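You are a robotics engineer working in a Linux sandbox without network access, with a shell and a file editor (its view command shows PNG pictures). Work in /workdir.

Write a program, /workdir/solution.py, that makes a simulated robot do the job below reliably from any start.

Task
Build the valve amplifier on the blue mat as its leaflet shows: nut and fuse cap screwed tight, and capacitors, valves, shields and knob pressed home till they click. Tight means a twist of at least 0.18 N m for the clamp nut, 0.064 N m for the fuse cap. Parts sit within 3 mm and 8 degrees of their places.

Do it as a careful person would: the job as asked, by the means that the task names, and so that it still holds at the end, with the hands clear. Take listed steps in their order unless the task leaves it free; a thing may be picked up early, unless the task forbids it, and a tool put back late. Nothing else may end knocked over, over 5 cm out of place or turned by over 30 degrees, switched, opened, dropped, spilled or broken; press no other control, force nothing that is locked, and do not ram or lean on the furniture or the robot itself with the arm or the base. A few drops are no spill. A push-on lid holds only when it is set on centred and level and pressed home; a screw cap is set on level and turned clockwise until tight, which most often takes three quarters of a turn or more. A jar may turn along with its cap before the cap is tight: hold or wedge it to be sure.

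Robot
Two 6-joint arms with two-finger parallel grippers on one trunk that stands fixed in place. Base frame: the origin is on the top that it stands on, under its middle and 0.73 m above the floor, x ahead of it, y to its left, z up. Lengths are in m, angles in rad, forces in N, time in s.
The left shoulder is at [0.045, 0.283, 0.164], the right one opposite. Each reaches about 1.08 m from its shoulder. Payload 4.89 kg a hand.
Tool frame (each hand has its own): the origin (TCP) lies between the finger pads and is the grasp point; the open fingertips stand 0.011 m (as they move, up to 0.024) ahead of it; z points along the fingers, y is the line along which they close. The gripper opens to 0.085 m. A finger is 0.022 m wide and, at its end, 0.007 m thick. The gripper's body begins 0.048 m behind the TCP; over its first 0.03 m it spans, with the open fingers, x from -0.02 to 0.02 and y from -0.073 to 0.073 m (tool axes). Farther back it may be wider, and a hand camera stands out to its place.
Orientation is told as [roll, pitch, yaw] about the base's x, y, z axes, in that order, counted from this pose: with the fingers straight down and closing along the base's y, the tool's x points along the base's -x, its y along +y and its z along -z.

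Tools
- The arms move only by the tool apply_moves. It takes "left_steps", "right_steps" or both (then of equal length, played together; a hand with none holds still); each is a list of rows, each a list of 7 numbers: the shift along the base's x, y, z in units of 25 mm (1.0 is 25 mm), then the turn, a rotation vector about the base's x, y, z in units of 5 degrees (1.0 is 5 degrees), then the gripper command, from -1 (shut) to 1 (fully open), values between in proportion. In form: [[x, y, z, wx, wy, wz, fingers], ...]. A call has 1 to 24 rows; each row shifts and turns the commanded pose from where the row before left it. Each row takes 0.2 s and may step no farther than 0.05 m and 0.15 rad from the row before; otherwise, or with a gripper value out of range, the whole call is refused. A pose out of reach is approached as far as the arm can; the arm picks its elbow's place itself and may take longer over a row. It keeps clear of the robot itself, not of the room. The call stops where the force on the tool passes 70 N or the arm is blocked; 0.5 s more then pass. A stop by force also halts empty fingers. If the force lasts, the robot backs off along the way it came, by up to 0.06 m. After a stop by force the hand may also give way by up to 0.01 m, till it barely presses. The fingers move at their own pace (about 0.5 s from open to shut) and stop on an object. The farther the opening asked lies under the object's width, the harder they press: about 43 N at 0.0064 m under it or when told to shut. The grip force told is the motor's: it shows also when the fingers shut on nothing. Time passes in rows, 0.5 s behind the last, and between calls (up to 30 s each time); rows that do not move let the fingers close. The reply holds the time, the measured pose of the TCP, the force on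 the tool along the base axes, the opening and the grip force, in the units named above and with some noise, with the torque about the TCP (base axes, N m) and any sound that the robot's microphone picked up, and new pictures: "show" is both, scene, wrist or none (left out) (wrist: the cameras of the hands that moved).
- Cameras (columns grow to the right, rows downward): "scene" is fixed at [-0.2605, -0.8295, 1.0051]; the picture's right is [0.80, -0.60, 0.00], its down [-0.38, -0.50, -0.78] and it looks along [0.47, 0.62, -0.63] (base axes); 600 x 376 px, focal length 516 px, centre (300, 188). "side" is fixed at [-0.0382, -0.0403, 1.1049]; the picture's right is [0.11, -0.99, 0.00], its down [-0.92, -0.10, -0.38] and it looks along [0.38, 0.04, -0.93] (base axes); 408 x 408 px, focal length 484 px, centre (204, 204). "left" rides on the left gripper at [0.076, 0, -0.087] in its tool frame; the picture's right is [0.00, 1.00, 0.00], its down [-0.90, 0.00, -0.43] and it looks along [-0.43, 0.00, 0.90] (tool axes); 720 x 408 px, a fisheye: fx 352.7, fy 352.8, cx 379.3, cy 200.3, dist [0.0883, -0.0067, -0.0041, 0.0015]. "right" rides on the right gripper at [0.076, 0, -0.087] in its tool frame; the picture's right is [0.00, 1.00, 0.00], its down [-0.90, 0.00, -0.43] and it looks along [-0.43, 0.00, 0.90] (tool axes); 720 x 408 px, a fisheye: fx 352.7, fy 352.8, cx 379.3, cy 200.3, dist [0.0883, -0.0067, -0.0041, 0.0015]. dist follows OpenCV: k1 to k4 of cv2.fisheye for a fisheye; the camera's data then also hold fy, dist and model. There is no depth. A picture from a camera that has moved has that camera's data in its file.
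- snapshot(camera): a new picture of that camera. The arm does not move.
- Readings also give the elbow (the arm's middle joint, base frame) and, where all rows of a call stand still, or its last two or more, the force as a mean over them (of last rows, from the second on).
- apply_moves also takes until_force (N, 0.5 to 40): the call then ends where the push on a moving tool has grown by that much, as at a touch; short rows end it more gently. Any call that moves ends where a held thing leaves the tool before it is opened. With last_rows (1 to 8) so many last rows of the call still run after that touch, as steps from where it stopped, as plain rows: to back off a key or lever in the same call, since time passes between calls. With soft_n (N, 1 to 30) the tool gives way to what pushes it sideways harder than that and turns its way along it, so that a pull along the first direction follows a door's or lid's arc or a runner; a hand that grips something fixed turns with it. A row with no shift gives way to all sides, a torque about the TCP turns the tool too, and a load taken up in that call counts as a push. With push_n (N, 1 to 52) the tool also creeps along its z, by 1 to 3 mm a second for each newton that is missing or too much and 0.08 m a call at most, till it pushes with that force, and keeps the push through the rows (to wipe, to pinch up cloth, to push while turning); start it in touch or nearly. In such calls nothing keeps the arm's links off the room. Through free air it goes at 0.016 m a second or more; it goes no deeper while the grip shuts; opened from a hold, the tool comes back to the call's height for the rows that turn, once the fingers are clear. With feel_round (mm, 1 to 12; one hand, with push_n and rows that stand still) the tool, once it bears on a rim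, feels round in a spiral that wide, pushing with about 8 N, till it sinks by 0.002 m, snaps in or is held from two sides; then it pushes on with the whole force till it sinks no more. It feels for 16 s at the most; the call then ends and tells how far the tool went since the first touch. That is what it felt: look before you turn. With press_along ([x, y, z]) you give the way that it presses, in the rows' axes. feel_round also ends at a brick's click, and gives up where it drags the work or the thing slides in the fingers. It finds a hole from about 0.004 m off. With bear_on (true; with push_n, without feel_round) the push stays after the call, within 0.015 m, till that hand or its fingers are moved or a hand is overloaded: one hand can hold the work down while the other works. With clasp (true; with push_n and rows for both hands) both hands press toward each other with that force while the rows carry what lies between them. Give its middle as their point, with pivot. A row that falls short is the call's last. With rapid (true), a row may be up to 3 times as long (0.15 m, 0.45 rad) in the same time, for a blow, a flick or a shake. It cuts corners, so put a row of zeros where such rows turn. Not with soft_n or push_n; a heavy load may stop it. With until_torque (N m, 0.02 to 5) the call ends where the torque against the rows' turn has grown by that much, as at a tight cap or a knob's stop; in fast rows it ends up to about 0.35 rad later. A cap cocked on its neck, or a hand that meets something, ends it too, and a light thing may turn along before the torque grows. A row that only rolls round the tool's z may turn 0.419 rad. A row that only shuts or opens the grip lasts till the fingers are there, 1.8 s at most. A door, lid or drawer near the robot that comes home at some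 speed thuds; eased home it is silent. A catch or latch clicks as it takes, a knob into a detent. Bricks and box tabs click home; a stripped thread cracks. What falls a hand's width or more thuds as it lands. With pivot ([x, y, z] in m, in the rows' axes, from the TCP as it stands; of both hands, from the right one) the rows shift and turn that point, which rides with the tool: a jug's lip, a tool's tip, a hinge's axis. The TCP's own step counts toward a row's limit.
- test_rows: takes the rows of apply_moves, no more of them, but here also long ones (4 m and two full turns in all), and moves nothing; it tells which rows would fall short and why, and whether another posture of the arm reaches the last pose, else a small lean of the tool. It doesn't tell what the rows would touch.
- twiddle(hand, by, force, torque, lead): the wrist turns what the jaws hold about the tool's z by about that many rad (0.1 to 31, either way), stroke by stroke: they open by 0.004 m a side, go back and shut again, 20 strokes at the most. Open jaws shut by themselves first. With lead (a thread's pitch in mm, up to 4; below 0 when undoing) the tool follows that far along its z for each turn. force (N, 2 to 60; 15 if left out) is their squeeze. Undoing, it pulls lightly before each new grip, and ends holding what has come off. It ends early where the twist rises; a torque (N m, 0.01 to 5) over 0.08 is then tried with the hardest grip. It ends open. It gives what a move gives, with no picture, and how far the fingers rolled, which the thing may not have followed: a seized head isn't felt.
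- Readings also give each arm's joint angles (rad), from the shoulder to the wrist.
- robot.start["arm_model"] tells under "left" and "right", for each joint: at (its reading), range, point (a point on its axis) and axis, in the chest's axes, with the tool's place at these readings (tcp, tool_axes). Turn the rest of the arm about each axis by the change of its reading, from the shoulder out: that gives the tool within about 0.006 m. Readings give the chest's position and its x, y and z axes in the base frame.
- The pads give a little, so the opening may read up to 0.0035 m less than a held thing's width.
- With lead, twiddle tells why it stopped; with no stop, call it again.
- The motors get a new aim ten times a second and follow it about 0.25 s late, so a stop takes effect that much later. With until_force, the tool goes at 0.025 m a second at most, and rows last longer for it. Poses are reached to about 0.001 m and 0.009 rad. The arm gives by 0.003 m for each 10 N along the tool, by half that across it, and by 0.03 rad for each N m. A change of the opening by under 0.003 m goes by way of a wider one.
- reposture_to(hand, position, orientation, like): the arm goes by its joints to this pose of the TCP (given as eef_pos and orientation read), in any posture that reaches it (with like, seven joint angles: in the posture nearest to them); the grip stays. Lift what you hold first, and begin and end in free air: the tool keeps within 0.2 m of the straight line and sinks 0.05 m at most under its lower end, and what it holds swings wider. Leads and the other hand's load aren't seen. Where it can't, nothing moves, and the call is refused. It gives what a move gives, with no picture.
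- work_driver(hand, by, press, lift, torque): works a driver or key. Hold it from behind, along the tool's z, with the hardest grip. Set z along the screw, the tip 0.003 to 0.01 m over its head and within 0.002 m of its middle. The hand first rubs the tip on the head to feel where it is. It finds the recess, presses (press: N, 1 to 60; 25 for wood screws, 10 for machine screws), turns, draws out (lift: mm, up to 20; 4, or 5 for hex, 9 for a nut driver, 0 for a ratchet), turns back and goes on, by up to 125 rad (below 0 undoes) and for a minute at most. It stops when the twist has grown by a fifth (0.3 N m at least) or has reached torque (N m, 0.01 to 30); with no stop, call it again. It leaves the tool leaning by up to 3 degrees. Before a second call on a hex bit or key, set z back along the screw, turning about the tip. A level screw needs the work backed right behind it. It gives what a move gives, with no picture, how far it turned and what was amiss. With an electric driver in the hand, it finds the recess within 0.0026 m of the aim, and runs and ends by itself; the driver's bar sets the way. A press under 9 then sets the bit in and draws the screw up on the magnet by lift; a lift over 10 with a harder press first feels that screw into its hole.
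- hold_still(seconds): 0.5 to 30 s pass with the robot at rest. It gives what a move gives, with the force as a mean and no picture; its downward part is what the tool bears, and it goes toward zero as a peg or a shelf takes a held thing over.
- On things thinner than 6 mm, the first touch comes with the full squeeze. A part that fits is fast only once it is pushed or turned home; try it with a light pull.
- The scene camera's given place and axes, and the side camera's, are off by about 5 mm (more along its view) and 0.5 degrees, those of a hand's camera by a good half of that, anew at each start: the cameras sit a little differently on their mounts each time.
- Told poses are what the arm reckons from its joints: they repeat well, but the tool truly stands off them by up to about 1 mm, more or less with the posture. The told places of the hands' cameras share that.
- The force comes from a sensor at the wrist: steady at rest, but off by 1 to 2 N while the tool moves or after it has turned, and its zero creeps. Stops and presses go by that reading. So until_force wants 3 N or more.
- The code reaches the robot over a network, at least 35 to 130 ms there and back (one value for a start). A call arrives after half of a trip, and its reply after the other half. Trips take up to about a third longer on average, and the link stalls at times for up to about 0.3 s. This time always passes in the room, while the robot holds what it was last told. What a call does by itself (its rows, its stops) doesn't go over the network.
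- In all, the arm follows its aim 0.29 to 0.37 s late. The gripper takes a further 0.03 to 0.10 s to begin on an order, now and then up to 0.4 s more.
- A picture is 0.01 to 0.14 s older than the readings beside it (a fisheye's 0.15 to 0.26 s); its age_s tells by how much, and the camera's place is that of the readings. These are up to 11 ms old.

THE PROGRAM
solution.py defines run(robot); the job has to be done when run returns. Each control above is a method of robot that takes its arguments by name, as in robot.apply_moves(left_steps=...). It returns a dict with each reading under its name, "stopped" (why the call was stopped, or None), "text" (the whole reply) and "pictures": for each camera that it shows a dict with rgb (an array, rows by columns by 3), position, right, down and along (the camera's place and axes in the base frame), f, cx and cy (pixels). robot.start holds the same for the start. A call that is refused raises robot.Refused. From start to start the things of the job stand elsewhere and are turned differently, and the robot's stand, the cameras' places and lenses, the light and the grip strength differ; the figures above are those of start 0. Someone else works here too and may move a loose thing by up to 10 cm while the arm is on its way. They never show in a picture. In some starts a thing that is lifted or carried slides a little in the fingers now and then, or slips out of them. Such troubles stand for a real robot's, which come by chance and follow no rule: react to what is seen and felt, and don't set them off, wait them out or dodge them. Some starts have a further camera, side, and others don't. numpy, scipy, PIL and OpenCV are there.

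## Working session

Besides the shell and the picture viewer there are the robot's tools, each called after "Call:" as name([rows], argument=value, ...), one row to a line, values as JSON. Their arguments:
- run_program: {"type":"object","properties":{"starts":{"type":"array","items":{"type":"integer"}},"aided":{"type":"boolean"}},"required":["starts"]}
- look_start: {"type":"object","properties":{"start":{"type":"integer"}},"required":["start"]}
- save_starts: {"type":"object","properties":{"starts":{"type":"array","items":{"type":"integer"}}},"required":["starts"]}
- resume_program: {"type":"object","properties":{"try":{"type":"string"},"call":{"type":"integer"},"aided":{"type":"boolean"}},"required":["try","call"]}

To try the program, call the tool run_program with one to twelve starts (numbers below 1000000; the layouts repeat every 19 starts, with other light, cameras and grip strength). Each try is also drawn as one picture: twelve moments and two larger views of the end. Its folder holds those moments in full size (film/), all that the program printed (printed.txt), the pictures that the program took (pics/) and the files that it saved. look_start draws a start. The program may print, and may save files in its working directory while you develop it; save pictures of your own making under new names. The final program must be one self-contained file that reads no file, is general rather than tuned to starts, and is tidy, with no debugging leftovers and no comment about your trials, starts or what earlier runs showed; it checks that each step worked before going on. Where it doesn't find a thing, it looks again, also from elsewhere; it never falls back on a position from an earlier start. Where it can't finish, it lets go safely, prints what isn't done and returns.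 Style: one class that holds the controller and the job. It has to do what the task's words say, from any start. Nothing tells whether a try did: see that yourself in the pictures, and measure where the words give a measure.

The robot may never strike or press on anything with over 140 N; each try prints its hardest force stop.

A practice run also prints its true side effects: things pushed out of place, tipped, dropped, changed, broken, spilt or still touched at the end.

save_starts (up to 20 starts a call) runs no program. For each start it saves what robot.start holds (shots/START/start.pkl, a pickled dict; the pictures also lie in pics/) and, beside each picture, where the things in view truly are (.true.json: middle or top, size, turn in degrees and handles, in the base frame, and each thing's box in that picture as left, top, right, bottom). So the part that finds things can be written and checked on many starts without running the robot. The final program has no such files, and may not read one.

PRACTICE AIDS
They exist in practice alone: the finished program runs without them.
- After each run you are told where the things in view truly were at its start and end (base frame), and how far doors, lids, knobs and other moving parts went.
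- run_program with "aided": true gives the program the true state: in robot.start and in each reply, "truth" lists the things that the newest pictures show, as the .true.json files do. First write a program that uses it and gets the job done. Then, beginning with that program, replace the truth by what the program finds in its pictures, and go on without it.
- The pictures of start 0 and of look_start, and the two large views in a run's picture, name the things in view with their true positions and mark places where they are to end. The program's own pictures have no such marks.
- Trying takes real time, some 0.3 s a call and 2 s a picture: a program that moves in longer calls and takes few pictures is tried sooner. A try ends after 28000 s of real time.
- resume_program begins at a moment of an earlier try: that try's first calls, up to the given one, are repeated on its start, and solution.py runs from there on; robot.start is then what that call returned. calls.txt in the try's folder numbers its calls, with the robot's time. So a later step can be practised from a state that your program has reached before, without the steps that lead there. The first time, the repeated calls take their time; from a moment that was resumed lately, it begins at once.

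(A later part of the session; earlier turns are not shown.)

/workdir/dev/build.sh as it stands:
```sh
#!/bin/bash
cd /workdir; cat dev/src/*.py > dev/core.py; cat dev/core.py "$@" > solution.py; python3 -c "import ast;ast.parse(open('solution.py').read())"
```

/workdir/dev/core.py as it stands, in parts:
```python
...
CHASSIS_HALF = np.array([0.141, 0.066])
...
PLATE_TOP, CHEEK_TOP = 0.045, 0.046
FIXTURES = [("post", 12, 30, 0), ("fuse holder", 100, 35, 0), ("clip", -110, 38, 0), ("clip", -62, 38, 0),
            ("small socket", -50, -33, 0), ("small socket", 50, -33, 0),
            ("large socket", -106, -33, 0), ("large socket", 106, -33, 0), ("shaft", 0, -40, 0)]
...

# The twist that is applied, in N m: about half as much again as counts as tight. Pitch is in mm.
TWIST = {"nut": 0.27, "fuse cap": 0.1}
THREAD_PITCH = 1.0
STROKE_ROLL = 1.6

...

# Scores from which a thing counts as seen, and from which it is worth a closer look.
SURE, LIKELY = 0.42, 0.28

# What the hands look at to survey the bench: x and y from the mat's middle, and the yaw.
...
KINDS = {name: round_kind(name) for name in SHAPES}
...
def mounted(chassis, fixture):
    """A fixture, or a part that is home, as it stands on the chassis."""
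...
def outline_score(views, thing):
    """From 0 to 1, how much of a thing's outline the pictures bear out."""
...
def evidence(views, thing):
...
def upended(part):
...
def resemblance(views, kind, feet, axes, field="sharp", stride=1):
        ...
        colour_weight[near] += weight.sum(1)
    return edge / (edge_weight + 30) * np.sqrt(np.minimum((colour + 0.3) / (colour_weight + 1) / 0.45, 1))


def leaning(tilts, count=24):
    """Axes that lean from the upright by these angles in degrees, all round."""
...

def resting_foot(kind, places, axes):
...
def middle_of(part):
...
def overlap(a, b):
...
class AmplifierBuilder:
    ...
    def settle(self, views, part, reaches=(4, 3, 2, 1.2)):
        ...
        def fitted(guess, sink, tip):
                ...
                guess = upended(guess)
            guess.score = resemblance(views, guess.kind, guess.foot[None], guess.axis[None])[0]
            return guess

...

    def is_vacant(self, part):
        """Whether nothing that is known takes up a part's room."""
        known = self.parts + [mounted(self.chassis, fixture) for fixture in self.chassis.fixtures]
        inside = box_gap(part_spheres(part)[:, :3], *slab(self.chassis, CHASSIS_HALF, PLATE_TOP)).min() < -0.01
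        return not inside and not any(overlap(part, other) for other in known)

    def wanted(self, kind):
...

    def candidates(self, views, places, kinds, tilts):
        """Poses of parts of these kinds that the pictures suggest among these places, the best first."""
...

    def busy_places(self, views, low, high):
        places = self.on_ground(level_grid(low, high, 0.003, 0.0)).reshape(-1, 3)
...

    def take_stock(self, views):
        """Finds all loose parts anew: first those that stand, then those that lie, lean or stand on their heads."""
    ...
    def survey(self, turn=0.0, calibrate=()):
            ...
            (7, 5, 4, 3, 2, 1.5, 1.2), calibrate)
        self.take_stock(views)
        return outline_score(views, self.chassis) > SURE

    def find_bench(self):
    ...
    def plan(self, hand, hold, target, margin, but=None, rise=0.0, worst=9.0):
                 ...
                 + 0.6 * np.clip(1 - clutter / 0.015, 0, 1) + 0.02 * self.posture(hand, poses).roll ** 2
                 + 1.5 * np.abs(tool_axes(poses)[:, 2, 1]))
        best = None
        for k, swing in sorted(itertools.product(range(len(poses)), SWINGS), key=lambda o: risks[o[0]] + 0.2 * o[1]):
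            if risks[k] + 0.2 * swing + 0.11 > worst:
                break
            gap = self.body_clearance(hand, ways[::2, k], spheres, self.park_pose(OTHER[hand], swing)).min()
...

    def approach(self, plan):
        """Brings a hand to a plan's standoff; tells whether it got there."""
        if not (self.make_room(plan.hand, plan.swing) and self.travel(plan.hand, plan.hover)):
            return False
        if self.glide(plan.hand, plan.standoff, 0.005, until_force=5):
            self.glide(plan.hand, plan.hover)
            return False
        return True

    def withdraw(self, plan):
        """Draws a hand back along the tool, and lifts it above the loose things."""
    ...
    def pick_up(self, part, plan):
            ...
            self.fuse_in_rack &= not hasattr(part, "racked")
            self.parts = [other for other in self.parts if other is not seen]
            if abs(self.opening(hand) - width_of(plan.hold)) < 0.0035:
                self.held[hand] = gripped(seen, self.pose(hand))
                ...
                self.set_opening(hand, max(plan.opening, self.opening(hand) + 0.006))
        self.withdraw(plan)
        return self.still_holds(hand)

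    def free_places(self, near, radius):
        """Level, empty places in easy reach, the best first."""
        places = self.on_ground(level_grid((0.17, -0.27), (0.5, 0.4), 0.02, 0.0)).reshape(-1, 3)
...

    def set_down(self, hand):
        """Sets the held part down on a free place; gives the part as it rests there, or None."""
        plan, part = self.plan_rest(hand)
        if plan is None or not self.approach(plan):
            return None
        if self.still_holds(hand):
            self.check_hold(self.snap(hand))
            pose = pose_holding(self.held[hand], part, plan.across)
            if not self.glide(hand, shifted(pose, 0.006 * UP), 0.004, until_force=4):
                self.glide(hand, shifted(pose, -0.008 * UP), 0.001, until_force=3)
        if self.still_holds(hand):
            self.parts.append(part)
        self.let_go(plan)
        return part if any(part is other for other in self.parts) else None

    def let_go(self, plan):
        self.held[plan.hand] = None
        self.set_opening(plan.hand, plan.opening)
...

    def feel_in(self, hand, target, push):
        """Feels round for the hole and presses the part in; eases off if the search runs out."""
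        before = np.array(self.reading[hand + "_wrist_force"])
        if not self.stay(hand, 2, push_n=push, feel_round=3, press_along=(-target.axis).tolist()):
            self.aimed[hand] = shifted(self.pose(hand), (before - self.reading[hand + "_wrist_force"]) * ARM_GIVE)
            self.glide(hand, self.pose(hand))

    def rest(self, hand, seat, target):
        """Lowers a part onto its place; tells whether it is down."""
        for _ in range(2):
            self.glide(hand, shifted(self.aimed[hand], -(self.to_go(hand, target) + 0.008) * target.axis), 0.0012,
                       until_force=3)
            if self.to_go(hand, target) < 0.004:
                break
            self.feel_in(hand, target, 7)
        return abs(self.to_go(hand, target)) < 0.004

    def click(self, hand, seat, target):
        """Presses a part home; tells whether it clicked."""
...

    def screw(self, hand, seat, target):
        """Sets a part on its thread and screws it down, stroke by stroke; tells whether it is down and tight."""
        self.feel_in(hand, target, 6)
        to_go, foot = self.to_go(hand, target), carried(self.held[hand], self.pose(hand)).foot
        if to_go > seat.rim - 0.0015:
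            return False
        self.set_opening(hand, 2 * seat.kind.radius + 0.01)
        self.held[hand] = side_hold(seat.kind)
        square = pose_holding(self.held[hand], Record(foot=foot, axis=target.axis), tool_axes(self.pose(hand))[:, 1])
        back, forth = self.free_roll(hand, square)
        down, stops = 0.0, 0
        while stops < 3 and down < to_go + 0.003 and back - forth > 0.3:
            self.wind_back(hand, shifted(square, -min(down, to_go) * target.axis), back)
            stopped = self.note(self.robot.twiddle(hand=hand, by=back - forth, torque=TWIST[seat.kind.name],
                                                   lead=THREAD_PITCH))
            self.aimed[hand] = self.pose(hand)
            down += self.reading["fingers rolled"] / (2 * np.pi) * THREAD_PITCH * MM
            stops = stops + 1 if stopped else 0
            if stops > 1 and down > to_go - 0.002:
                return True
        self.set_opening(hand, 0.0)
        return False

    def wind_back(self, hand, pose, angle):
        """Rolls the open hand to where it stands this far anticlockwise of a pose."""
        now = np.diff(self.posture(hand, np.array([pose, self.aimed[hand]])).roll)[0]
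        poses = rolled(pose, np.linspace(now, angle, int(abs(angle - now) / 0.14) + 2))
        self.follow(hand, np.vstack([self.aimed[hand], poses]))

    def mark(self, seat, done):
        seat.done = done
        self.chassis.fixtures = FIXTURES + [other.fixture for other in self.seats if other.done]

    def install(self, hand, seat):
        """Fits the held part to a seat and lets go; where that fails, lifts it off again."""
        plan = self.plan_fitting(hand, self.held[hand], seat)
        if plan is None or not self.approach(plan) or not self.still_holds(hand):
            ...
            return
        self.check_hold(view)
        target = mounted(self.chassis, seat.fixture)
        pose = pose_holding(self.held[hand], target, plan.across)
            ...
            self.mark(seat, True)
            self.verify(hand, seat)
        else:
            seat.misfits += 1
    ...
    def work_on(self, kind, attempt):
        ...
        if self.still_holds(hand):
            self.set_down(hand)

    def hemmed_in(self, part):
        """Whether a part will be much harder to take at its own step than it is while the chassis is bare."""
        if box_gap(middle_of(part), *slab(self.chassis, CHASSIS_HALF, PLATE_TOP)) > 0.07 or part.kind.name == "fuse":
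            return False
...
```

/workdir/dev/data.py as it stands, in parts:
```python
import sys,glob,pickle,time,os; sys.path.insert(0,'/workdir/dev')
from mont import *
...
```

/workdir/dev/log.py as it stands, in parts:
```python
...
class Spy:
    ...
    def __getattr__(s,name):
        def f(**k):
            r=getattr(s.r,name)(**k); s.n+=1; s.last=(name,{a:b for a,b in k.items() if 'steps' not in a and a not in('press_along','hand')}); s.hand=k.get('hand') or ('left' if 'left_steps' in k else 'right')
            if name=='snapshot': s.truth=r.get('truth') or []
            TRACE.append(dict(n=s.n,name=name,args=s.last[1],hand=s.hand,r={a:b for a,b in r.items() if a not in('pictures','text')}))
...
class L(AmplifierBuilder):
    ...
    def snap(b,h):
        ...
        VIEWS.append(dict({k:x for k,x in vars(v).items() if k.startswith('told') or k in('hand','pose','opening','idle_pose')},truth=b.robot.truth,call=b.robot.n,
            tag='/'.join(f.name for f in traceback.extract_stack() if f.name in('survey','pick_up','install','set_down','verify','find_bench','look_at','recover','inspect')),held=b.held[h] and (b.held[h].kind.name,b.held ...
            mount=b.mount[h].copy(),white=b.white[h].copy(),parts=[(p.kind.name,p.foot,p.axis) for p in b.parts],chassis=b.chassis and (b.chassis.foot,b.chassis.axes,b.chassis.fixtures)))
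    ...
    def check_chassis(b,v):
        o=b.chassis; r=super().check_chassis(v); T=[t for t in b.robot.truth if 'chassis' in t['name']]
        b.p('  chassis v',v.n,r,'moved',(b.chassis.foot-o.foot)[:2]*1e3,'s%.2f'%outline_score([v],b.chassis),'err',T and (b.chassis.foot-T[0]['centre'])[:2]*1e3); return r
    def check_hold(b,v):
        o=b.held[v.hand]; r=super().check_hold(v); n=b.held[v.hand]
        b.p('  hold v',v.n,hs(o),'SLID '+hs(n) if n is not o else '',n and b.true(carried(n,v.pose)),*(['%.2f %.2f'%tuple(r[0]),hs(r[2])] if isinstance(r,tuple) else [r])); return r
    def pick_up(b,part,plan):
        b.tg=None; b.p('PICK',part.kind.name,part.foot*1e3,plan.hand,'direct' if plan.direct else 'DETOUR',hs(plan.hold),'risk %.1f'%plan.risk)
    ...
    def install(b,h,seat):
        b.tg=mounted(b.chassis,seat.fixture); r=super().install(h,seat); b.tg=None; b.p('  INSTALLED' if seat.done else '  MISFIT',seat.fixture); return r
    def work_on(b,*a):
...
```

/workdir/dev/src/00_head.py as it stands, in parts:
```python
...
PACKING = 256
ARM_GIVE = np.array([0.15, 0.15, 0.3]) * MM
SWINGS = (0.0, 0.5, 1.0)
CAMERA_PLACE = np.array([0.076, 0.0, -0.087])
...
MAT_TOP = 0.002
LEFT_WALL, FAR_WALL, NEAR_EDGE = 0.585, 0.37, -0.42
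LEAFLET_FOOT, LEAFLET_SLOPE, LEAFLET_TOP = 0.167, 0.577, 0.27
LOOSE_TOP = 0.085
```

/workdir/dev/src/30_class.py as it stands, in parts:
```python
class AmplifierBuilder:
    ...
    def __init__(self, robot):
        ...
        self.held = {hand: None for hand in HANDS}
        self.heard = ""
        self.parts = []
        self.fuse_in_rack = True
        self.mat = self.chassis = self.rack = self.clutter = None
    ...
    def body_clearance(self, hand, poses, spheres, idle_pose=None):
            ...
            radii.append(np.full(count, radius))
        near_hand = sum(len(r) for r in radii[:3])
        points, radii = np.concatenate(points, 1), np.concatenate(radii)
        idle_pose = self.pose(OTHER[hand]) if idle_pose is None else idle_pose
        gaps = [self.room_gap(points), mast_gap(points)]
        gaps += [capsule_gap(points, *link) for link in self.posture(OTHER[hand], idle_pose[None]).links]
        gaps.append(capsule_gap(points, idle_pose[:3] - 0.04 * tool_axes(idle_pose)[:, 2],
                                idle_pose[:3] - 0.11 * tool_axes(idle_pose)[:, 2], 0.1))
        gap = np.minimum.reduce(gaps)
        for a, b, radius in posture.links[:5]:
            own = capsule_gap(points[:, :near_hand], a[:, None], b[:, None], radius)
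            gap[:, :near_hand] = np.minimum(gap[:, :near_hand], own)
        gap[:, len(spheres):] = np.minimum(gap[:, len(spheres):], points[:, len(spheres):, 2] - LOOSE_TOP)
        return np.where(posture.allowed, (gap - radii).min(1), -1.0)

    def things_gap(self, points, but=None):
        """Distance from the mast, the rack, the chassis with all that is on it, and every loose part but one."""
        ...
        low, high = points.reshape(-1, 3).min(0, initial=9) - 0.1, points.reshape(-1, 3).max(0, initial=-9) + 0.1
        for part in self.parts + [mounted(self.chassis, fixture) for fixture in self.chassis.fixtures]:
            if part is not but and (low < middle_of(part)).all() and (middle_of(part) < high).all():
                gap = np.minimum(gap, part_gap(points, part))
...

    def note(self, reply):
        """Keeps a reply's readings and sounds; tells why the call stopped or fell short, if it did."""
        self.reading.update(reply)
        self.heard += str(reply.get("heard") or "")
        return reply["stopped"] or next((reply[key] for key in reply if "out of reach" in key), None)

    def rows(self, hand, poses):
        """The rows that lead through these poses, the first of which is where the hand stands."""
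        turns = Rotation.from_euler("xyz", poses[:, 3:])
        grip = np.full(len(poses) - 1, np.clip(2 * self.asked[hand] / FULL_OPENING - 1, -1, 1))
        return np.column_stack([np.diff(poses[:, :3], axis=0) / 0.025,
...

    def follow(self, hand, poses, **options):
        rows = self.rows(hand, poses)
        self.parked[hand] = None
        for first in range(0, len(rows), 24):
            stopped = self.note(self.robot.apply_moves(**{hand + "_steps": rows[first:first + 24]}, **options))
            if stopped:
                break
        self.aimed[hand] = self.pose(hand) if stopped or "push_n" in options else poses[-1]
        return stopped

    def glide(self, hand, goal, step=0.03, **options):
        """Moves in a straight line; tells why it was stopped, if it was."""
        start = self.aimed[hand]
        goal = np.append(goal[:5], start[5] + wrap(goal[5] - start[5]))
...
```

```bash
cd /workdir && cat > /tmp/e.py <<'EOF'
import sys; sys.path.insert(0,'/workdir/dev')
from ed import *
rep('ARM_GIVE = np.array([0.15, 0.15, 0.3]) * MM\n','''LANDING_ERROR = np.array([0.0006] * 3 + [0.006] * 3)
SELF_MARGIN = 0.016
''')
rep('''        self.heard = ""
        self.parts = []
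''','''        self.heard = ""
        self.pops, self.failures, self.parts = [], [], []
''')
rep('''        near_hand = sum(len(r) for r in radii[:3])
''','''        near_hand, near_wrist = (sum(len(r) for r in radii[:count]) for count in (3, 4))
''')
rep('''        gaps += [capsule_gap(points, *link) for link in self.posture(OTHER[hand], idle_pose[None]).links]
''','''        gaps += [capsule_gap(points, *link) - SELF_MARGIN for link in self.posture(OTHER[hand], idle_pose[None]).links]
''')
rep('''        for a, b, radius in posture.links[:5]:
            own = capsule_gap(points[:, :near_hand], a[:, None], b[:, None], radius)
            gap[:, :near_hand] = np.minimum(gap[:, :near_hand], own)
''','''        for (a, b, radius), count in zip(posture.links, [near_wrist] * 3 + [near_hand] * 2):
            own = capsule_gap(points[:, :count], a[:, None], b[:, None], radius + SELF_MARGIN)
            gap[:, :count] = np.minimum(gap[:, :count], own)
''')
rep('''        for part in self.parts + [mounted(self.chassis, fixture) for fixture in self.chassis.fixtures]:
            if part is not but''','''        for part in self.known():
            if part is not but''')
rep('''    def things_gap(self''','''    def known(self):
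        """The loose parts, and all that is on the chassis."""
        return self.parts + [mounted(self.chassis, fixture) for fixture in self.chassis.fixtures]

    def things_gap(self''')
fn('note','''
    def note(self, reply):
        """Keeps a reply's readings and sounds; tells why the call stopped or fell short, if it did."""
        self.reading.update(reply)
        sounds = str(reply.get("heard") or "")
        self.heard += sounds
        if "pop" in sounds:
            self.pops.append(min((self.pose(hand)[:3] for hand in HANDS), key=lambda place: place[2]))
        return reply["stopped"] or next((reply[key] for key in reply if "out of reach" in key), None)
''')
fn('follow','''
    def follow(self, hand, poses, **options):
        """Moves through these poses, and keeps track of the pose that the arm aims at."""
        rows = self.rows(hand, poses)
        self.parked[hand] = None
        for first in range(0, len(rows), 24):
            stopped = self.note(self.robot.apply_moves(**{hand + "_steps": rows[first:first + 24]}, **options))
            if stopped or "push_n" in options:
                self.aimed[hand] = self.pose(hand)
                return stopped
        self.aimed[hand] = self.pose(hand) + np.clip(wrap(poses[-1] - self.pose(hand)), -LANDING_ERROR, LANDING_ERROR)
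        return None
''')
fn('search','''
    def search(self, views, kind, places, tilts, count):
        """The likeliest poses of a part that rests over one of these places with one of these tilts."""
        feet = resting_foot(kind, places[:, None], leaning(tilts)).reshape(-1, 3)
        axes = np.tile(leaning(tilts), (len(places), 1))
        for stride, keep in ((7, 200 * count), (1, 100 * count)):
            merit = [resemblance(views, kind, feet[k:k + 2000], axes[k:k + 2000], "broad", stride)
                     for k in range(0, len(feet) + 1, 2000)]
            best = np.argsort(-np.concatenate(merit))[:keep]
            feet, axes = feet[best], axes[best]
        found = []
        while len(feet) and len(found) < count:
            found.append(self.settle(views, Record(kind=kind, foot=feet[0], axis=axes[0])))
            apart = (np.linalg.norm(feet - feet[0], axis=1) > 0.01) | (axes @ axes[0] < 0.8)
            feet, axes = feet[apart], axes[apart]
        return found
''')
fn('is_vacant','''
    def is_vacant(self, part):
        """Whether nothing that is known takes up a part's room."""
        inside = box_gap(part_spheres(part)[:, :3], *slab(self.chassis, CHASSIS_HALF, PLATE_TOP)).min() < -0.006
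        return not inside and not any(overlap(part, other) for other in self.known())
''')
fn('candidates','''
    def admit(self, guesses, least):
        """Takes those guesses for parts that score well enough, as long as such parts are missing."""
        for part in sorted(guesses, key=lambda guess: -guess.score):
            if part.score > least and self.missing(part.kind) > 0 and self.is_vacant(part):
                self.parts.append(part)

    def forget(self, part):
        self.parts = [other for other in self.parts if other is not part]
''')
fn('busy_places','''
    def busy_places(self, views, middle, half, cell, least):
        """Places around a middle where there seems to be something that is not known yet."""
        places = self.on_ground(level_grid(middle[:2] - half, middle[:2] + half, cell, 0.0)).reshape(-1, 3)
        places = places[(self.room_gap(places) > -0.01) & (self.busyness(views, places) > least)]
        return places[self.things_gap(places + 0.008 * UP) > 0.004]
''')
fn('take_stock','''
    def lacking(self):
        return [kind for kind in KINDS.values() if self.missing(kind) > 0]

    def take_stock(self, views):
        """Finds the loose parts anew: those that stand, and those that still are as they were."""
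        earlier = [part for part in self.parts if not hasattr(part, "racked")]
        self.parts = [self.racked_fuse()] if self.fuse_in_rack else []
        places = self.busy_places(views, self.mat.foot, BENCH_HALF, 0.003, 0.16)
        self.admit([part for kind in self.lacking() for part in self.search(views, kind, places, [0], 6)], SURE)
        for part in earlier:
            part.score = score_of(views, part)
        self.admit(earlier, FAINT)
        self.shade(views, self.known())
        self.note_clutter(views)

    def note_clutter(self, views):
        places = self.busy_places(views, self.mat.foot, BENCH_HALF, 0.004, 0.3) + 0.012 * UP
        self.clutter = KDTree(np.vstack([places[self.things_gap(places) > 0.011], -UP]))

    def guess_at(self, views, kind):
        """Where a part may be that was not seen standing, the likeliest first; the next kit's mat is less likely."""
        places = self.busy_places(views, self.mat.foot, BENCH_HALF, 0.004, 0.17)
        beyond = -(places - self.mat.foot) @ self.mat.axes[:, 1] - MAT_HALF[1]
        guesses = [(guess.score - doubt, guess)
                   for zone, doubt in ((beyond < 0.015, 0.0), ((beyond >= 0.015) & (beyond < 0.15), 0.1))
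                   for guess in self.search(views, kind, places[zone], TILTS, 20) if self.is_vacant(guess)]
        return [guess for _, guess in sorted(guesses, key=lambda pair: -pair[0])]

    def examine(self, guess):
        """Looks closely at a guessed part from two sides, and gives it as it fits best there."""
        yaw = np.arctan2(guess.axis[1], guess.axis[0]) + np.pi / 2
        views = []
        for hand in sorted(HANDS, key=lambda hand: INWARD[hand] * guess.foot[1]):
            if len(views) < 2 and self.make_room(hand):
                for turn in (0, np.pi):
                    views += self.look_at(hand, middle_of(guess), yaw + turn, 0.18, leeway=1.2)
        return self.refit(views, guess)

    def hunt(self, views, kind):
        """Looks closely at the places where a missing part may be, until it is found."""
        guesses, seen = self.guess_at(views, kind), []
        while guesses and len(seen) < 8 and self.missing(kind) > 0:
            seen.append(self.examine(guesses[0]))
            self.admit(seen, SURE)
            guesses = [guess for guess in guesses if np.linalg.norm(middle_of(guess) - middle_of(guesses[0])) > 0.018]
        self.admit(seen, LIKELY)
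        self.note_clutter(views)
''')
rep('''        self.take_stock(views)
        return outline_score(views, self.chassis) > SURE
''','''        if outline_score(views, self.chassis) < LIKELY:
            return False
        self.take_stock(views)
        for kind in self.lacking():
            self.hunt(views, kind)
        return True
''')
fn('locate','''
    def refit(self, views, part):
        """The pose in which a part fits close pictures best, near the one that it was thought to have."""
        self.shade(views, [other for other in self.known() if not overlap(part, other)])
        middle = middle_of(part)
        places = self.on_ground(level_grid(middle - 0.018, middle + 0.019, 0.003, 0.0)).reshape(-1, 3)
        guesses = [self.settle(views, part), *filter(self.is_vacant, self.search(views, part.kind, places, TILTS, 4))]
        best = max(guesses, key=lambda guess: guess.score + 0.04 * (guess.axis @ part.axis))
        if part.kind.height < 0.03:
            best = max(best, self.settle(views, upended(best)), key=lambda guess: evidence(views, guess))
        return best

    def locate(self, views, part):
        """Fits a part to close pictures, and notes what has newly turned up around it; None if it is gone."""
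        self.forget(part)
        part = self.refit(views, part)
        if part.score < FAINT + 0.05:
            return None
        part = self.settle(views[-1:], part, (2, 1.2))
        self.parts.append(part)
        self.shade(views, self.known())
        places = self.busy_places(views[-1:], middle_of(part), 0.08, 0.003, 0.16)
        for kind in KINDS.values():
            if self.wanted(kind) > 0 and kind.name != "fuse":
                for other in self.search(views, kind, places, [0], 2):
                    if other.score > SURE + 0.08 and self.is_vacant(other):
                        self.parts.append(other)
        return part
''')
fn('check_hold','')
rep('''            self.check_hold(self.snap(hand))
''','')
rep('''        self.check_hold(view)
''','')
rep('''            guess.score = resemblance(views, guess.kind, guess.foot[None], guess.axis[None])[0]
''','''            guess.score = score_of(views, guess)
''')
rep('''def leaning(tilts''','''def score_of(views, part):
    return resemblance(views, part.kind, part.foot[None], part.axis[None])[0]


def leaning(tilts''')
rep('''    return edge / (edge_weight + 30) * np''','''    return edge / (edge_weight + 30 + 4 * len(views)) * np''')
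rep('''# Scores from which a thing counts as seen, and from which it is worth a closer look.
SURE, LIKELY = 0.42, 0.28
''','''# Scores from which a thing counts as seen anywhere, where it is looked for, and where it was before.
SURE, LIKELY, FAINT = 0.4, 0.28, 0.17

# Degrees from the upright at which loose parts are looked for.
TILTS = (0, 40, 90, 180)
''')
rep('''LEFT_WALL, FAR_WALL, NEAR_EDGE = 0.585, 0.37, -0.42
''','''LEFT_WALL, FAR_WALL = 0.585, 0.37
BENCH_HALF = np.array([0.4, 0.56])
''')
# failures
rep('''                 + 1.5 * np.abs(tool_axes(poses)[:, 2, 1]))
''','''                 + 1.5 * np.abs(tool_axes(poses)[:, 2, 1]))
        for failed in self.failures:
            unlike = (wrap(poses - failed.pose) / [0.03, 0.03, 0.03, 0.4, 0.4, 0.6]) ** 2
            risks += (1.0 if failed.hand == hand else 0.3) * np.exp(-unlike.sum(1))
''')
fn('approach','''
    def approach(self, plan):
        """Brings a hand to a plan's standoff; tells whether it got there."""
        if self.make_room(plan.hand, plan.swing) and self.travel(plan.hand, plan.hover):
            if not self.glide(plan.hand, plan.standoff, 0.005, until_force=5):
                return True
            self.glide(plan.hand, plan.hover)
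        self.failures.append(plan)
        return False
''')
rep('''            self.parts = [other for other in self.parts if other is not seen]
''','''            self.forget(seen)
''')
rep('''        self.withdraw(plan)
        return self.still_holds(hand)
''','''        self.withdraw(plan)
        if not self.still_holds(hand):
            self.failures.append(plan)
        return self.still_holds(hand)
''')
fn('set_down','''
    def set_down(self, hand):
        """Sets the held part down on a free place; gives the part as it rests there, or None."""
        for _ in range(4):
            plan, part = self.plan_rest(hand) if self.still_holds(hand) else (None, None)
            if plan is None or not self.approach(plan):
                continue
            if not self.glide(hand, shifted(plan.pose, 0.008 * UP), 0.004, until_force=4):
                self.glide(hand, shifted(plan.pose, -0.008 * UP), 0.001, until_force=3)
            if self.still_holds(hand) and np.linalg.norm((self.pose(hand) - plan.pose)[:3]) < 0.012:
                self.parts.append(part)
                self.let_go(plan)
                return part
            self.failures += [plan] * 3
            self.withdraw(plan)
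        return None
''')
fn('feel_in','''
    def feel_in(self, hand, target, push):
        """Feels round for the hole and presses the part in; tells whether it sank, and eases off if not."""
        sank = self.stay(hand, 2, push_n=push, feel_round=3, press_along=(-target.axis).tolist())
        if not sank:
            self.glide(hand, shifted(self.aimed[hand], push * ARM_GIVE * target.axis))
        return sank
''')
rep('SELF_MARGIN = 0.016\n','SELF_MARGIN = 0.016\nARM_GIVE = 0.0003\n')
fn('rest','''
    def rest(self, hand, seat, target):
        """Lowers a part onto its place; tells whether it is down."""
        for _ in range(2):
            self.glide(hand, shifted(self.aimed[hand], -(self.to_go(hand, target) + 0.008) * target.axis), 0.0012,
                       until_force=3)
            if self.to_go(hand, target) < 0.003:
                break
            self.feel_in(hand, target, 7)
        return -0.005 < self.to_go(hand, target) < 0.007
''')
fn('screw','''
    def screw(self, hand, seat, target):
        """Sets a part on its thread and screws it down; tells whether it is tight."""
        if not self.feel_in(hand, target, 6) or self.to_go(hand, target) > seat.rim - 0.0012:
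            return False
        home = carried(self.held[hand], self.pose(hand)).foot - self.to_go(hand, target) * target.axis
        self.held[hand] = side_hold(seat.kind)
        square = pose_holding(self.held[hand], Record(foot=home, axis=target.axis), tool_axes(self.pose(hand))[:, 1])
        for to_go in (THREADS[seat.kind.name].length, 0.0):
            self.set_opening(hand, 2 * seat.kind.radius + 0.01)
            if self.run_down(hand, square, to_go, THREADS[seat.kind.name].twist):
                return True
            self.set_opening(hand, 0.0)
            if not self.glide(hand, shifted(self.aimed[hand], 0.012 * target.axis), 0.001, until_force=4):
                return False
        self.set_opening(hand, 2 * seat.kind.radius + 0.01)
        self.held[hand] = None
        return False

    def run_down(self, hand, square, to_go, twist):
        """Turns a part down its thread, stroke by stroke, to the pose square; tells whether it came tight."""
        up = -tool_axes(square)[:, 2]
        back, forth = self.free_roll(hand, shifted(square, 0.002 * up))
        stops = 0
        while to_go > -0.003 and back - forth > 0.15:
            self.wind_back(hand, shifted(square, max(to_go, 0.0) * up), back)
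            stopped = self.note(self.robot.twiddle(hand=hand, by=back - forth, torque=twist, lead=THREAD_PITCH / MM))
            self.aimed[hand] = self.pose(hand)
            to_go -= max(self.reading["fingers rolled"], 0.1) / (2 * np.pi) * THREAD_PITCH
            stops = stops + 1 if "twist" in str(stopped) else 0
            if stops > 1 and self.reading["fingers rolled"] < 0.5 and to_go < 0.0025:
                return True
            if stops > 4:
                break
        return False
''')
rep('''# The twist that is applied, in N m: about half as much again as counts as tight. Pitch is in mm.
TWIST = {"nut": 0.27, "fuse cap": 0.1}
THREAD_PITCH = 1.0
''','''# The twist that is applied, in N m, is about half as much again as counts as tight.
THREADS = {"nut": Record(length=0.006, twist=0.27), "fuse cap": Record(length=0.003, twist=0.1)}
THREAD_PITCH = 0.001
''')
rep('''            self.verify(hand, seat)
''','')
fn('verify','''
    def press_on(self, seat):
        """Presses on a fitted part with the fingertips; notes it as not done if it isn't there."""
        part, opening = mounted(self.chassis, seat.fixture), 0.023 * (seat.kind.name == "shield")
        hold = Record(kind=seat.kind, foot=(fingertip(opening) + seat.kind.height + 0.006) * UP, axis=-UP)
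        plans = list(filter(None, (self.plan(hand, hold, part, opening - width_of(hold), rise=0.03) for hand in HANDS)))
        for plan in sorted(plans, key=lambda plan: plan.risk + 0.3 * (self.parked[plan.hand] is not None)):
            self.asked[plan.hand] = opening
            if self.approach(plan):
                self.glide(plan.hand, plan.pose, 0.004, until_force=4)
                felt = self.glide(plan.hand, shifted(plan.pose, -0.016 * part.axis), 0.0008, until_force=12)
                self.mark(seat, bool(felt))
                self.withdraw(plan)
                self.set_opening(plan.hand, FULL_OPENING)
                return

    def mend_pops(self):
        """Where a part was heard to come loose, presses on the parts around until one clicks."""
        for _ in range(3):
            if not self.pops:
                return
            place, self.heard = self.pops.pop(), ""
            near = [(np.linalg.norm((mounted(self.chassis, seat.fixture).foot - place)[:2]), seat)
                    for seat in self.seats if seat.done and seat.fastening == "click"]
            for distance, seat in sorted(near, key=lambda pair: pair[0]):
                if distance < 0.1 and "snap" not in self.heard:
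                    self.press_on(seat)
''')
rep('''        if self.still_holds(hand):
            self.set_down(hand)

    def hemmed''','''        self.set_down(hand)
        if not self.still_holds(hand):
            self.mend_pops()

    def hemmed''')
EOF
python3 /tmp/e.py; python3 - <<'EOF'
import re
s=open('/workdir/dev/log.py').read()
i=s.index("    def check_hold"); j=s.index("    def pick_up")
s=s[:i]+'''    def examine(b,g):
        n=len(VIEWS); r=super().examine(g); b.p('  examine v',n,len(VIEWS)-n,g.kind.name,g.foot*1e3,'%.0f s%.2f ->'%(lean_of(g.axis),g.score),r.foot*1e3,'s%.2f'%r.score,b.true(r)); return r
    def press_on(b,seat):
        b.tg=None; super().press_on(seat); b.p('  PRESSED',seat.fixture,b.heard,seat.done)
    def follow(b,h,poses,**k):
        r=super().follow(h,poses,**k); e=wrap(b.aimed[h]-poses[-1])*1e3
        if not r and 'push_n' not in k and (np.abs(e[:3]).max()>1.0 or np.abs(e[3:]).max()>10): b.p('    drift',h,e)
        return r
'''+s[j:]
s=s.replace("'recover','inspect'","'examine'").replace("if name=='snapshot': s.truth=r.get('truth') or []","s.truth=r.get('truth') or s.truth")
s=s.replace("super().install(h,seat); b.tg=None","super().install(h,seat); b.tg=None").replace("""'err',T and (b.chassis.foot-T[0]['centre'])[:2]*1e3)""","""'err',T and (b.chassis.foot-T[0]['centre'])[:2]*1e3,'hold',v.load and b.true(v.load[0]))""")
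open('/workdir/dev/log.py','w').write(s)
EOF
dev/build.sh dev/log.py; cd dev; cat > t1.py <<'EOF'
from data import *
from multiprocessing import Pool
def job(s):
    d,b,vs=calibrated(s,('survey','chassis')); b.chassis.fixtures=FIXTURES; t0=time.time(); b.take_stock(vs); out=f'{s} {time.time()-t0:.0f}s n{len(b.parts)} min {min(p.score for p in b.parts[1:]):.2f}'
    def err(p):
        t=min((t for t in d['things'] if TRUE.get(t['name'])==p.kind.name),key=lambda t:np.linalg.norm(middle_of(p)-t['centre'])); return np.linalg.norm(middle_of(p)-t['centre'])*1e3
    for p in b.parts:
        if err(p)>3: out+=f' | {p.kind.name} e{err(p):.1f} s{p.score:.2f}'
    for k in b.lacking():
        t0=time.time(); G=b.guess_at(vs,k); out+=f'\n   {k.name} {time.time()-t0:.0f}s '+' '.join('%.2f/%.0f'%(g.score,err(g)) for g in G[:12])
    return out
for r in Pool(2).imap(job,[int(a) for a in sys.argv[1:]] or STARTS[:-1]): print(r,flush=True)
EOF
OMP_NUM_THREADS=1 python3 t1.py; OMP_NUM_THREADS=1 python3 fake.py 2>&1 | cut -c1-170
```

```text
20 22s n14 min 0.42
21 23s n14 min 0.47
22 20s n14 min 0.41 | dish e3.9 s0.41
23 18s n12 min 0.48
   fuse cap 22s 0.55/1 0.53/1 0.31/6 0.30/6 0.30/6 0.27/6 0.26/2 0.26/8 0.22/236 0.22/6 0.22/237 0.21/2
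   large valve 42s 0.38/1 0.16/194 0.16/194 0.15/156 0.15/156 0.22/298 0.20/299 0.20/290 0.19/318 0.18/307 0.18/368 0.17/269
24 23s n14 min 0.44
26 25s n13 min 0.45
   small valve 37s 0.32/434 0.29/433 0.29/440 0.28/1 0.26/436 0.22/192 0.30/137 0.19/192 0.19/168 0.29/144 0.28/179 0.28/140
27 25s n14 min 0.51
28 23s n13 min 0.44
   small valve 42s 0.31/529 0.39/2 0.23/530 0.23/30 0.22/41 0.21/527 0.20/37 0.20/528 0.19/37 0.19/45 0.19/45 0.18/30
29 27s n13 min 0.48
   small valve 48s 0.34/3 0.26/162 0.24/155 0.24/174 0.23/2 0.23/182 0.20/166 0.29/361 0.18/282 0.18/161 0.18/256 0.28/350
31 30s n14 min 0.48
32 29s n13 min 0.46
   small valve 48s 0.31/161 0.20/1 0.28/102 0.17/307 0.16/106 0.16/304 0.16/17 0.15/158 0.25/200 0.24/180 0.24/174 0.24/136
34 31s n13 min 0.42 | dish e3.1 s0.57
   large valve 63s 0.47/2 0.38/2 0.27/16 0.24/27 0.21/21 0.20/159 0.19/20 0.19/490 0.19/395 0.18/41 0.18/401 0.18/494
36 33s n13 min 0.41
   small valve 41s 0.49/1 0.41/1 0.32/4 0.26/30 0.25/35 0.25/17 0.23/155 0.23/34 0.23/3 0.22/33 0.22/23 0.21/153
37 27s n14 min 0.47
20 L1 done 14 sim 424s calls 211 pics 42 cpu 7 travel 1
  large valve [0.16 0.3 ] r sw1.0 r0.6  v2 NOTRAVEL(left [ 0.16  0.03  0.64  0.    0.   -2.57]->[ 0.44  0.29  0.64  0.    0.   -1.57]) put(sw0.0 r0.4)
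21 L2 done 14 sim 487s calls 239 pics 46 cpu 9 travel 1
  small valve [0.12 0.03] r sw0.0 r0.4 SLANT10 PICK v2 rest [0.17 0.03] z1 r0.4 put(sw0.0 r0.4)
  shield [ 0.23 -0.19] r sw0.0 r0.4 SLANT0 PICK v2 rest [ 0.29 -0.13] z1 r0.4 put(sw0.0 r0.4)
22 L3 done 14 sim 470s calls 227 pics 44 cpu 13 travel 4
  dish [0.21 0.23] r sw0.0 r0.4  NOTRAVEL(right [ 0.44 -0.29  0.64  0.    0.    1.57]->[0.22 0.23 0.1  0.   0.   3.82]) NOTRAVEL(right [ 0.44 -0.29  0.64  0.    0.    1.5
  nut [0.14 0.19] r sw0.5 r0.5  v2 NOTRAVEL(left [ 0.33  0.13  0.64  0.    0.   -2.07]->[ 0.44  0.29  0.64  0.    0.   -1.57]) put(sw0.0 r1.0)
  shield [ 0.18 -0.38] l sw0.0 r0.4 SLANT-20 PICK v2 rest [ 0.29 -0.27] z1 r0.4 put(sw0.0 r0.4)
23 L4 done 14 sim 595s calls 285 pics 51 cpu 48 travel 6
  fuse cap [ 0.33 -0.1 ] NOPLAN 4.0s
  fuse cap [ 0.33 -0.1 ] NOPLAN 3.6s
  large valve [ 0.35 -0.01] r sw0.0 r1.8 SLANT90 4.4s PICK v2 rest [0.23 0.21] z0 r0.5 put(sw0.0 r0.5)
  nut [0.16 0.18] r sw0.5 r0.5  v2 NOTRAVEL(left [ 0.33  0.13  0.64  0.    0.   -2.07]->[ 0.44  0.29  0.64  0.    0.   -1.57]) put(sw0.0 r1.0)
  fuse cap [ 0.33 -0.1 ] r sw0.0 r1.3 SLANT180 END PICK v2 rest [ 0.38 -0.24] z0 r0.4 put(sw0.0 r0.4)
  fuse cap [ 0.38 -0.24] r sw0.0 r0.8 SLANT-50 PICK v2 rest [ 0.37 -0.23] z1 r0.9 put(sw0.0 r0.9)
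  capacitor [ 0.14 -0.21] r sw0.0 r0.5 SLANT10 PICK v2 rest [ 0.37 -0.25] z1 r0.4 put(sw0.0 r0.4)
24 L5 done 14 sim 539s calls 258 pics 48 cpu 13 travel 3
  nut [0.2  0.39] r sw0.5 r0.5 SLANT-10 PICK NOTRAVEL(right [ 0.44 -0.29  0.64  0.    0.    1.57]->[ 0.23  0.4   0.1   0.   -0.25  3.66]) NOTRAVEL(right [ 0.44 -0.29  0.6
  capacitor [-0.03  0.08] l sw0.0 r0.4 SLANT-10 PICK v2 rest [ 0.31 -0.07] z1 r0.4 put(sw0.0 r0.4)
  shield [0.08 0.  ] r sw0.0 r0.5 SLANT30 PICK v2 rest [ 0.29 -0.07] z1 r0.4 put(sw0.0 r0.4)
26 L7 done 14 sim 559s calls 271 pics 50 cpu 12 travel 1
  transformer [0.15 0.33] r sw0.5 r0.5 SLANT-20 PICK v2 rest [0.33 0.31] z1 r0.4 NOTRAVEL(left [ 0.33  0.13  0.64  0.    0.   -2.07]->[ 0.44  0.29  0.64  0.    0.   -1.57
  fuse cap [ 0.04 -0.07] r sw0.0 r0.8 SLANT-20 PICK v2 rest [0.29 0.21] z1 r0.4 put(sw0.0 r0.4)
  small valve [ 0.38 -0.52] r sw0.0 r0.5 SLANT-40 PICK v2 rest [ 0.39 -0.25] z1 r0.4 put(sw0.0 r0.4)
  large valve [0.1  0.03] r sw0.0 r0.4 SLANT10 PICK v2 rest [0.29 0.21] z1 r0.4 put(sw0.0 r0.4)
  large valve [0.19 0.23] r sw0.5 r0.5  v2 NOTRAVEL(left [ 0.33  0.13  0.64  0.    0.   -2.07]->[ 0.44  0.29  0.64  0.    0.   -1.57]) put(sw0.0 r0.4)
27 L8 done 14 sim 451s calls 223 pics 44 cpu 7 travel 1
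  dish [0.11 0.26] r sw1.0 r0.6  v2 NOTRAVEL(left [ 0.16  0.03  0.64  0.    0.   -2.57]->[ 0.44  0.29  0.64  0.    0.   -1.57]) put(sw0.0 r0.9)
  shield [ 0.14 -0.06] r sw0.0 r0.5 SLANT0 PICK v2 rest [ 0.33 -0.11] z1 r0.4 put(sw0.0 r0.4)
28 L9 done 14 sim 657s calls 305 pics 54 cpu 25 travel 6
  transformer [0.09 0.26] r sw1.0 r0.7  v2 NOTRAVEL(left [ 0.16  0.03  0.64  0.    0.   -2.57]->[ 0.44  0.29  0.64  0.    0.   -1.57]) put(sw0.0 r0.5)
  fuse cap [ 0.47 -0.3 ] r sw0.0 r0.9 SLANT0 PICK v2 rest [ 0.35 -0.25] z1 r0.4 put(sw0.0 r0.4)
  capacitor [ 0.09 -0.01] r sw0.0 r0.6 SLANT30 PICK v2 rest [0.25 0.21] z1 r0.4 put(sw0.0 r0.4)
  small valve [ 0.21 -0.29] l sw0.0 r1.3 SLANT-70 PICK NOTRAVEL(left [ 0.44  0.29  0.64  0.    0.   -1.57]->[ 0.24 -0.32  0.1   0.   -0.25 -3.31]) NOTRAVEL(left [ 0.44  0
  small valve [ 0.2  -0.21] l sw0.0 r0.6 SLANT-50 PICK v2 rest [ 0.25 -0.25] z1 r0.5 put(sw0.0 r0.5)
  shield [ 0.16 -0.3 ] l sw1.0 r0.6 SLANT0 PICK v2 rest [ 0.33 -0.25] z1 r0.4 NOTRAVEL(right [ 0.16 -0.03  0.64  0.    0.    2.57]->[ 0.44 -0.29  0.64  0.    0.    1.57])
  shield [ 0.14 -0.02] l sw0.0 r0.4 SLANT10 PICK v2 rest [0.25 0.21] z1 r0.4 put(sw0.0 r0.4)
29 L10 done 14 sim 520s calls 251 pics 48 cpu 10 travel 1
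  transformer [ 0.11 -0.04] l sw0.0 r0.4 SLANT20 PICK v2 rest [0.31 0.27] z1 r0.4 put(sw0.0 r0.4)
  small valve [ 0.48 -0.57] r sw0.0 r0.7 SLANT40 PICK v2 rest [ 0.33 -0.27] z1 r0.4 put(sw0.0 r0.4)
  shield [ 0.19 -0.14] r sw0.0 r0.4 SLANT0 PICK v2 rest [ 0.17 -0.17] z1 r0.4 put(sw0.0 r0.4)
31 L12 done 14 sim 446s calls 220 pics 44 cpu 8 travel 1
  dish [ 0.09 -0.05] r sw0.0 r0.5 SLANT20 PICK v2 rest [0.25 0.17] z1 r0.4 put(sw0.0 r0.4)
32 L13 done 14 sim 457s calls 225 pics 44 cpu 9 travel 1
  nut [0.04 0.18] r sw1.0 r0.6  v2 NOTRAVEL(left [ 0.16  0.03  0.64  0.    0.   -2.57]->[ 0.44  0.29  0.64  0.    0.   -1.57]) put(sw0.0 r1.0)
  small valve [ 0.48 -0.48] r sw0.0 r0.7 SLANT40 PICK v2 rest [ 0.29 -0.19] z1 r0.4 put(sw0.0 r0.4)
34 L15 done 14 sim 502s calls 240 pics 46 cpu 14 travel 1
  dish [0.12 0.21] r sw0.5 r0.5  v2 NOTRAVEL(left [ 0.33  0.13  0.64  0.    0.   -2.07]->[ 0.44  0.29  0.64  0.    0.   -1.57]) put(sw0.0 r0.9)
  fuse cap [ 0.15 -0.29] r sw0.0 r0.5 SLANT20 PICK v2 rest [ 0.27 -0.27] z1 r0.4 put(sw0.0 r0.4)
  large valve [0.42 0.23] r sw0.0 r1.0 SLANT60 PICK v2 rest [0.37 0.31] z1 r1.5 3.1s put(sw0.0 r1.5)
36 L17 done 14 sim 514s calls 243 pics 46 cpu 16 travel 5
  dish [0.14 0.28] r sw1.0 r0.6  NOTRAVEL(right [ 0.44 -0.29  0.64  0.    0.    1.57]->[0.15 0.28 0.1  0.   0.   3.06]) NOTRAVEL(right [ 0.44 -0.29  0.64  0.    0.    1.5
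  small valve [0.38 0.43] l sw0.0 r0.5 SLANT60 PICK v2 rest [0.33 0.35] z0 r0.5 4.6s put(sw0.0 r0.5)
  small valve [0.33 0.35] l sw0.0 r0.4 SLANT-50 PICK v2 rest [0.39 0.39] z1 r0.5 put(sw0.0 r0.5)
37 L18 done 14 sim 510s calls 249 pics 48 cpu 8 travel 1
  transformer [0.11 0.05] r sw0.0 r0.4 SLANT20 PICK v2 rest [ 0.25 -0.19] z1 r0.4 put(sw0.0 r0.4)
  capacitor [ 0.33 -0.24] r sw0.0 r0.4 SLANT0 PICK v2 rest [ 0.27 -0.19] z1 r0.4 put(sw0.0 r0.4)
  shield [ 0.07 -0.08] r sw0.0 r0.6 SLANT-10 PICK v2 rest [ 0.17 -0.15] z1 r0.4 put(sw0.0 r0.4)
```

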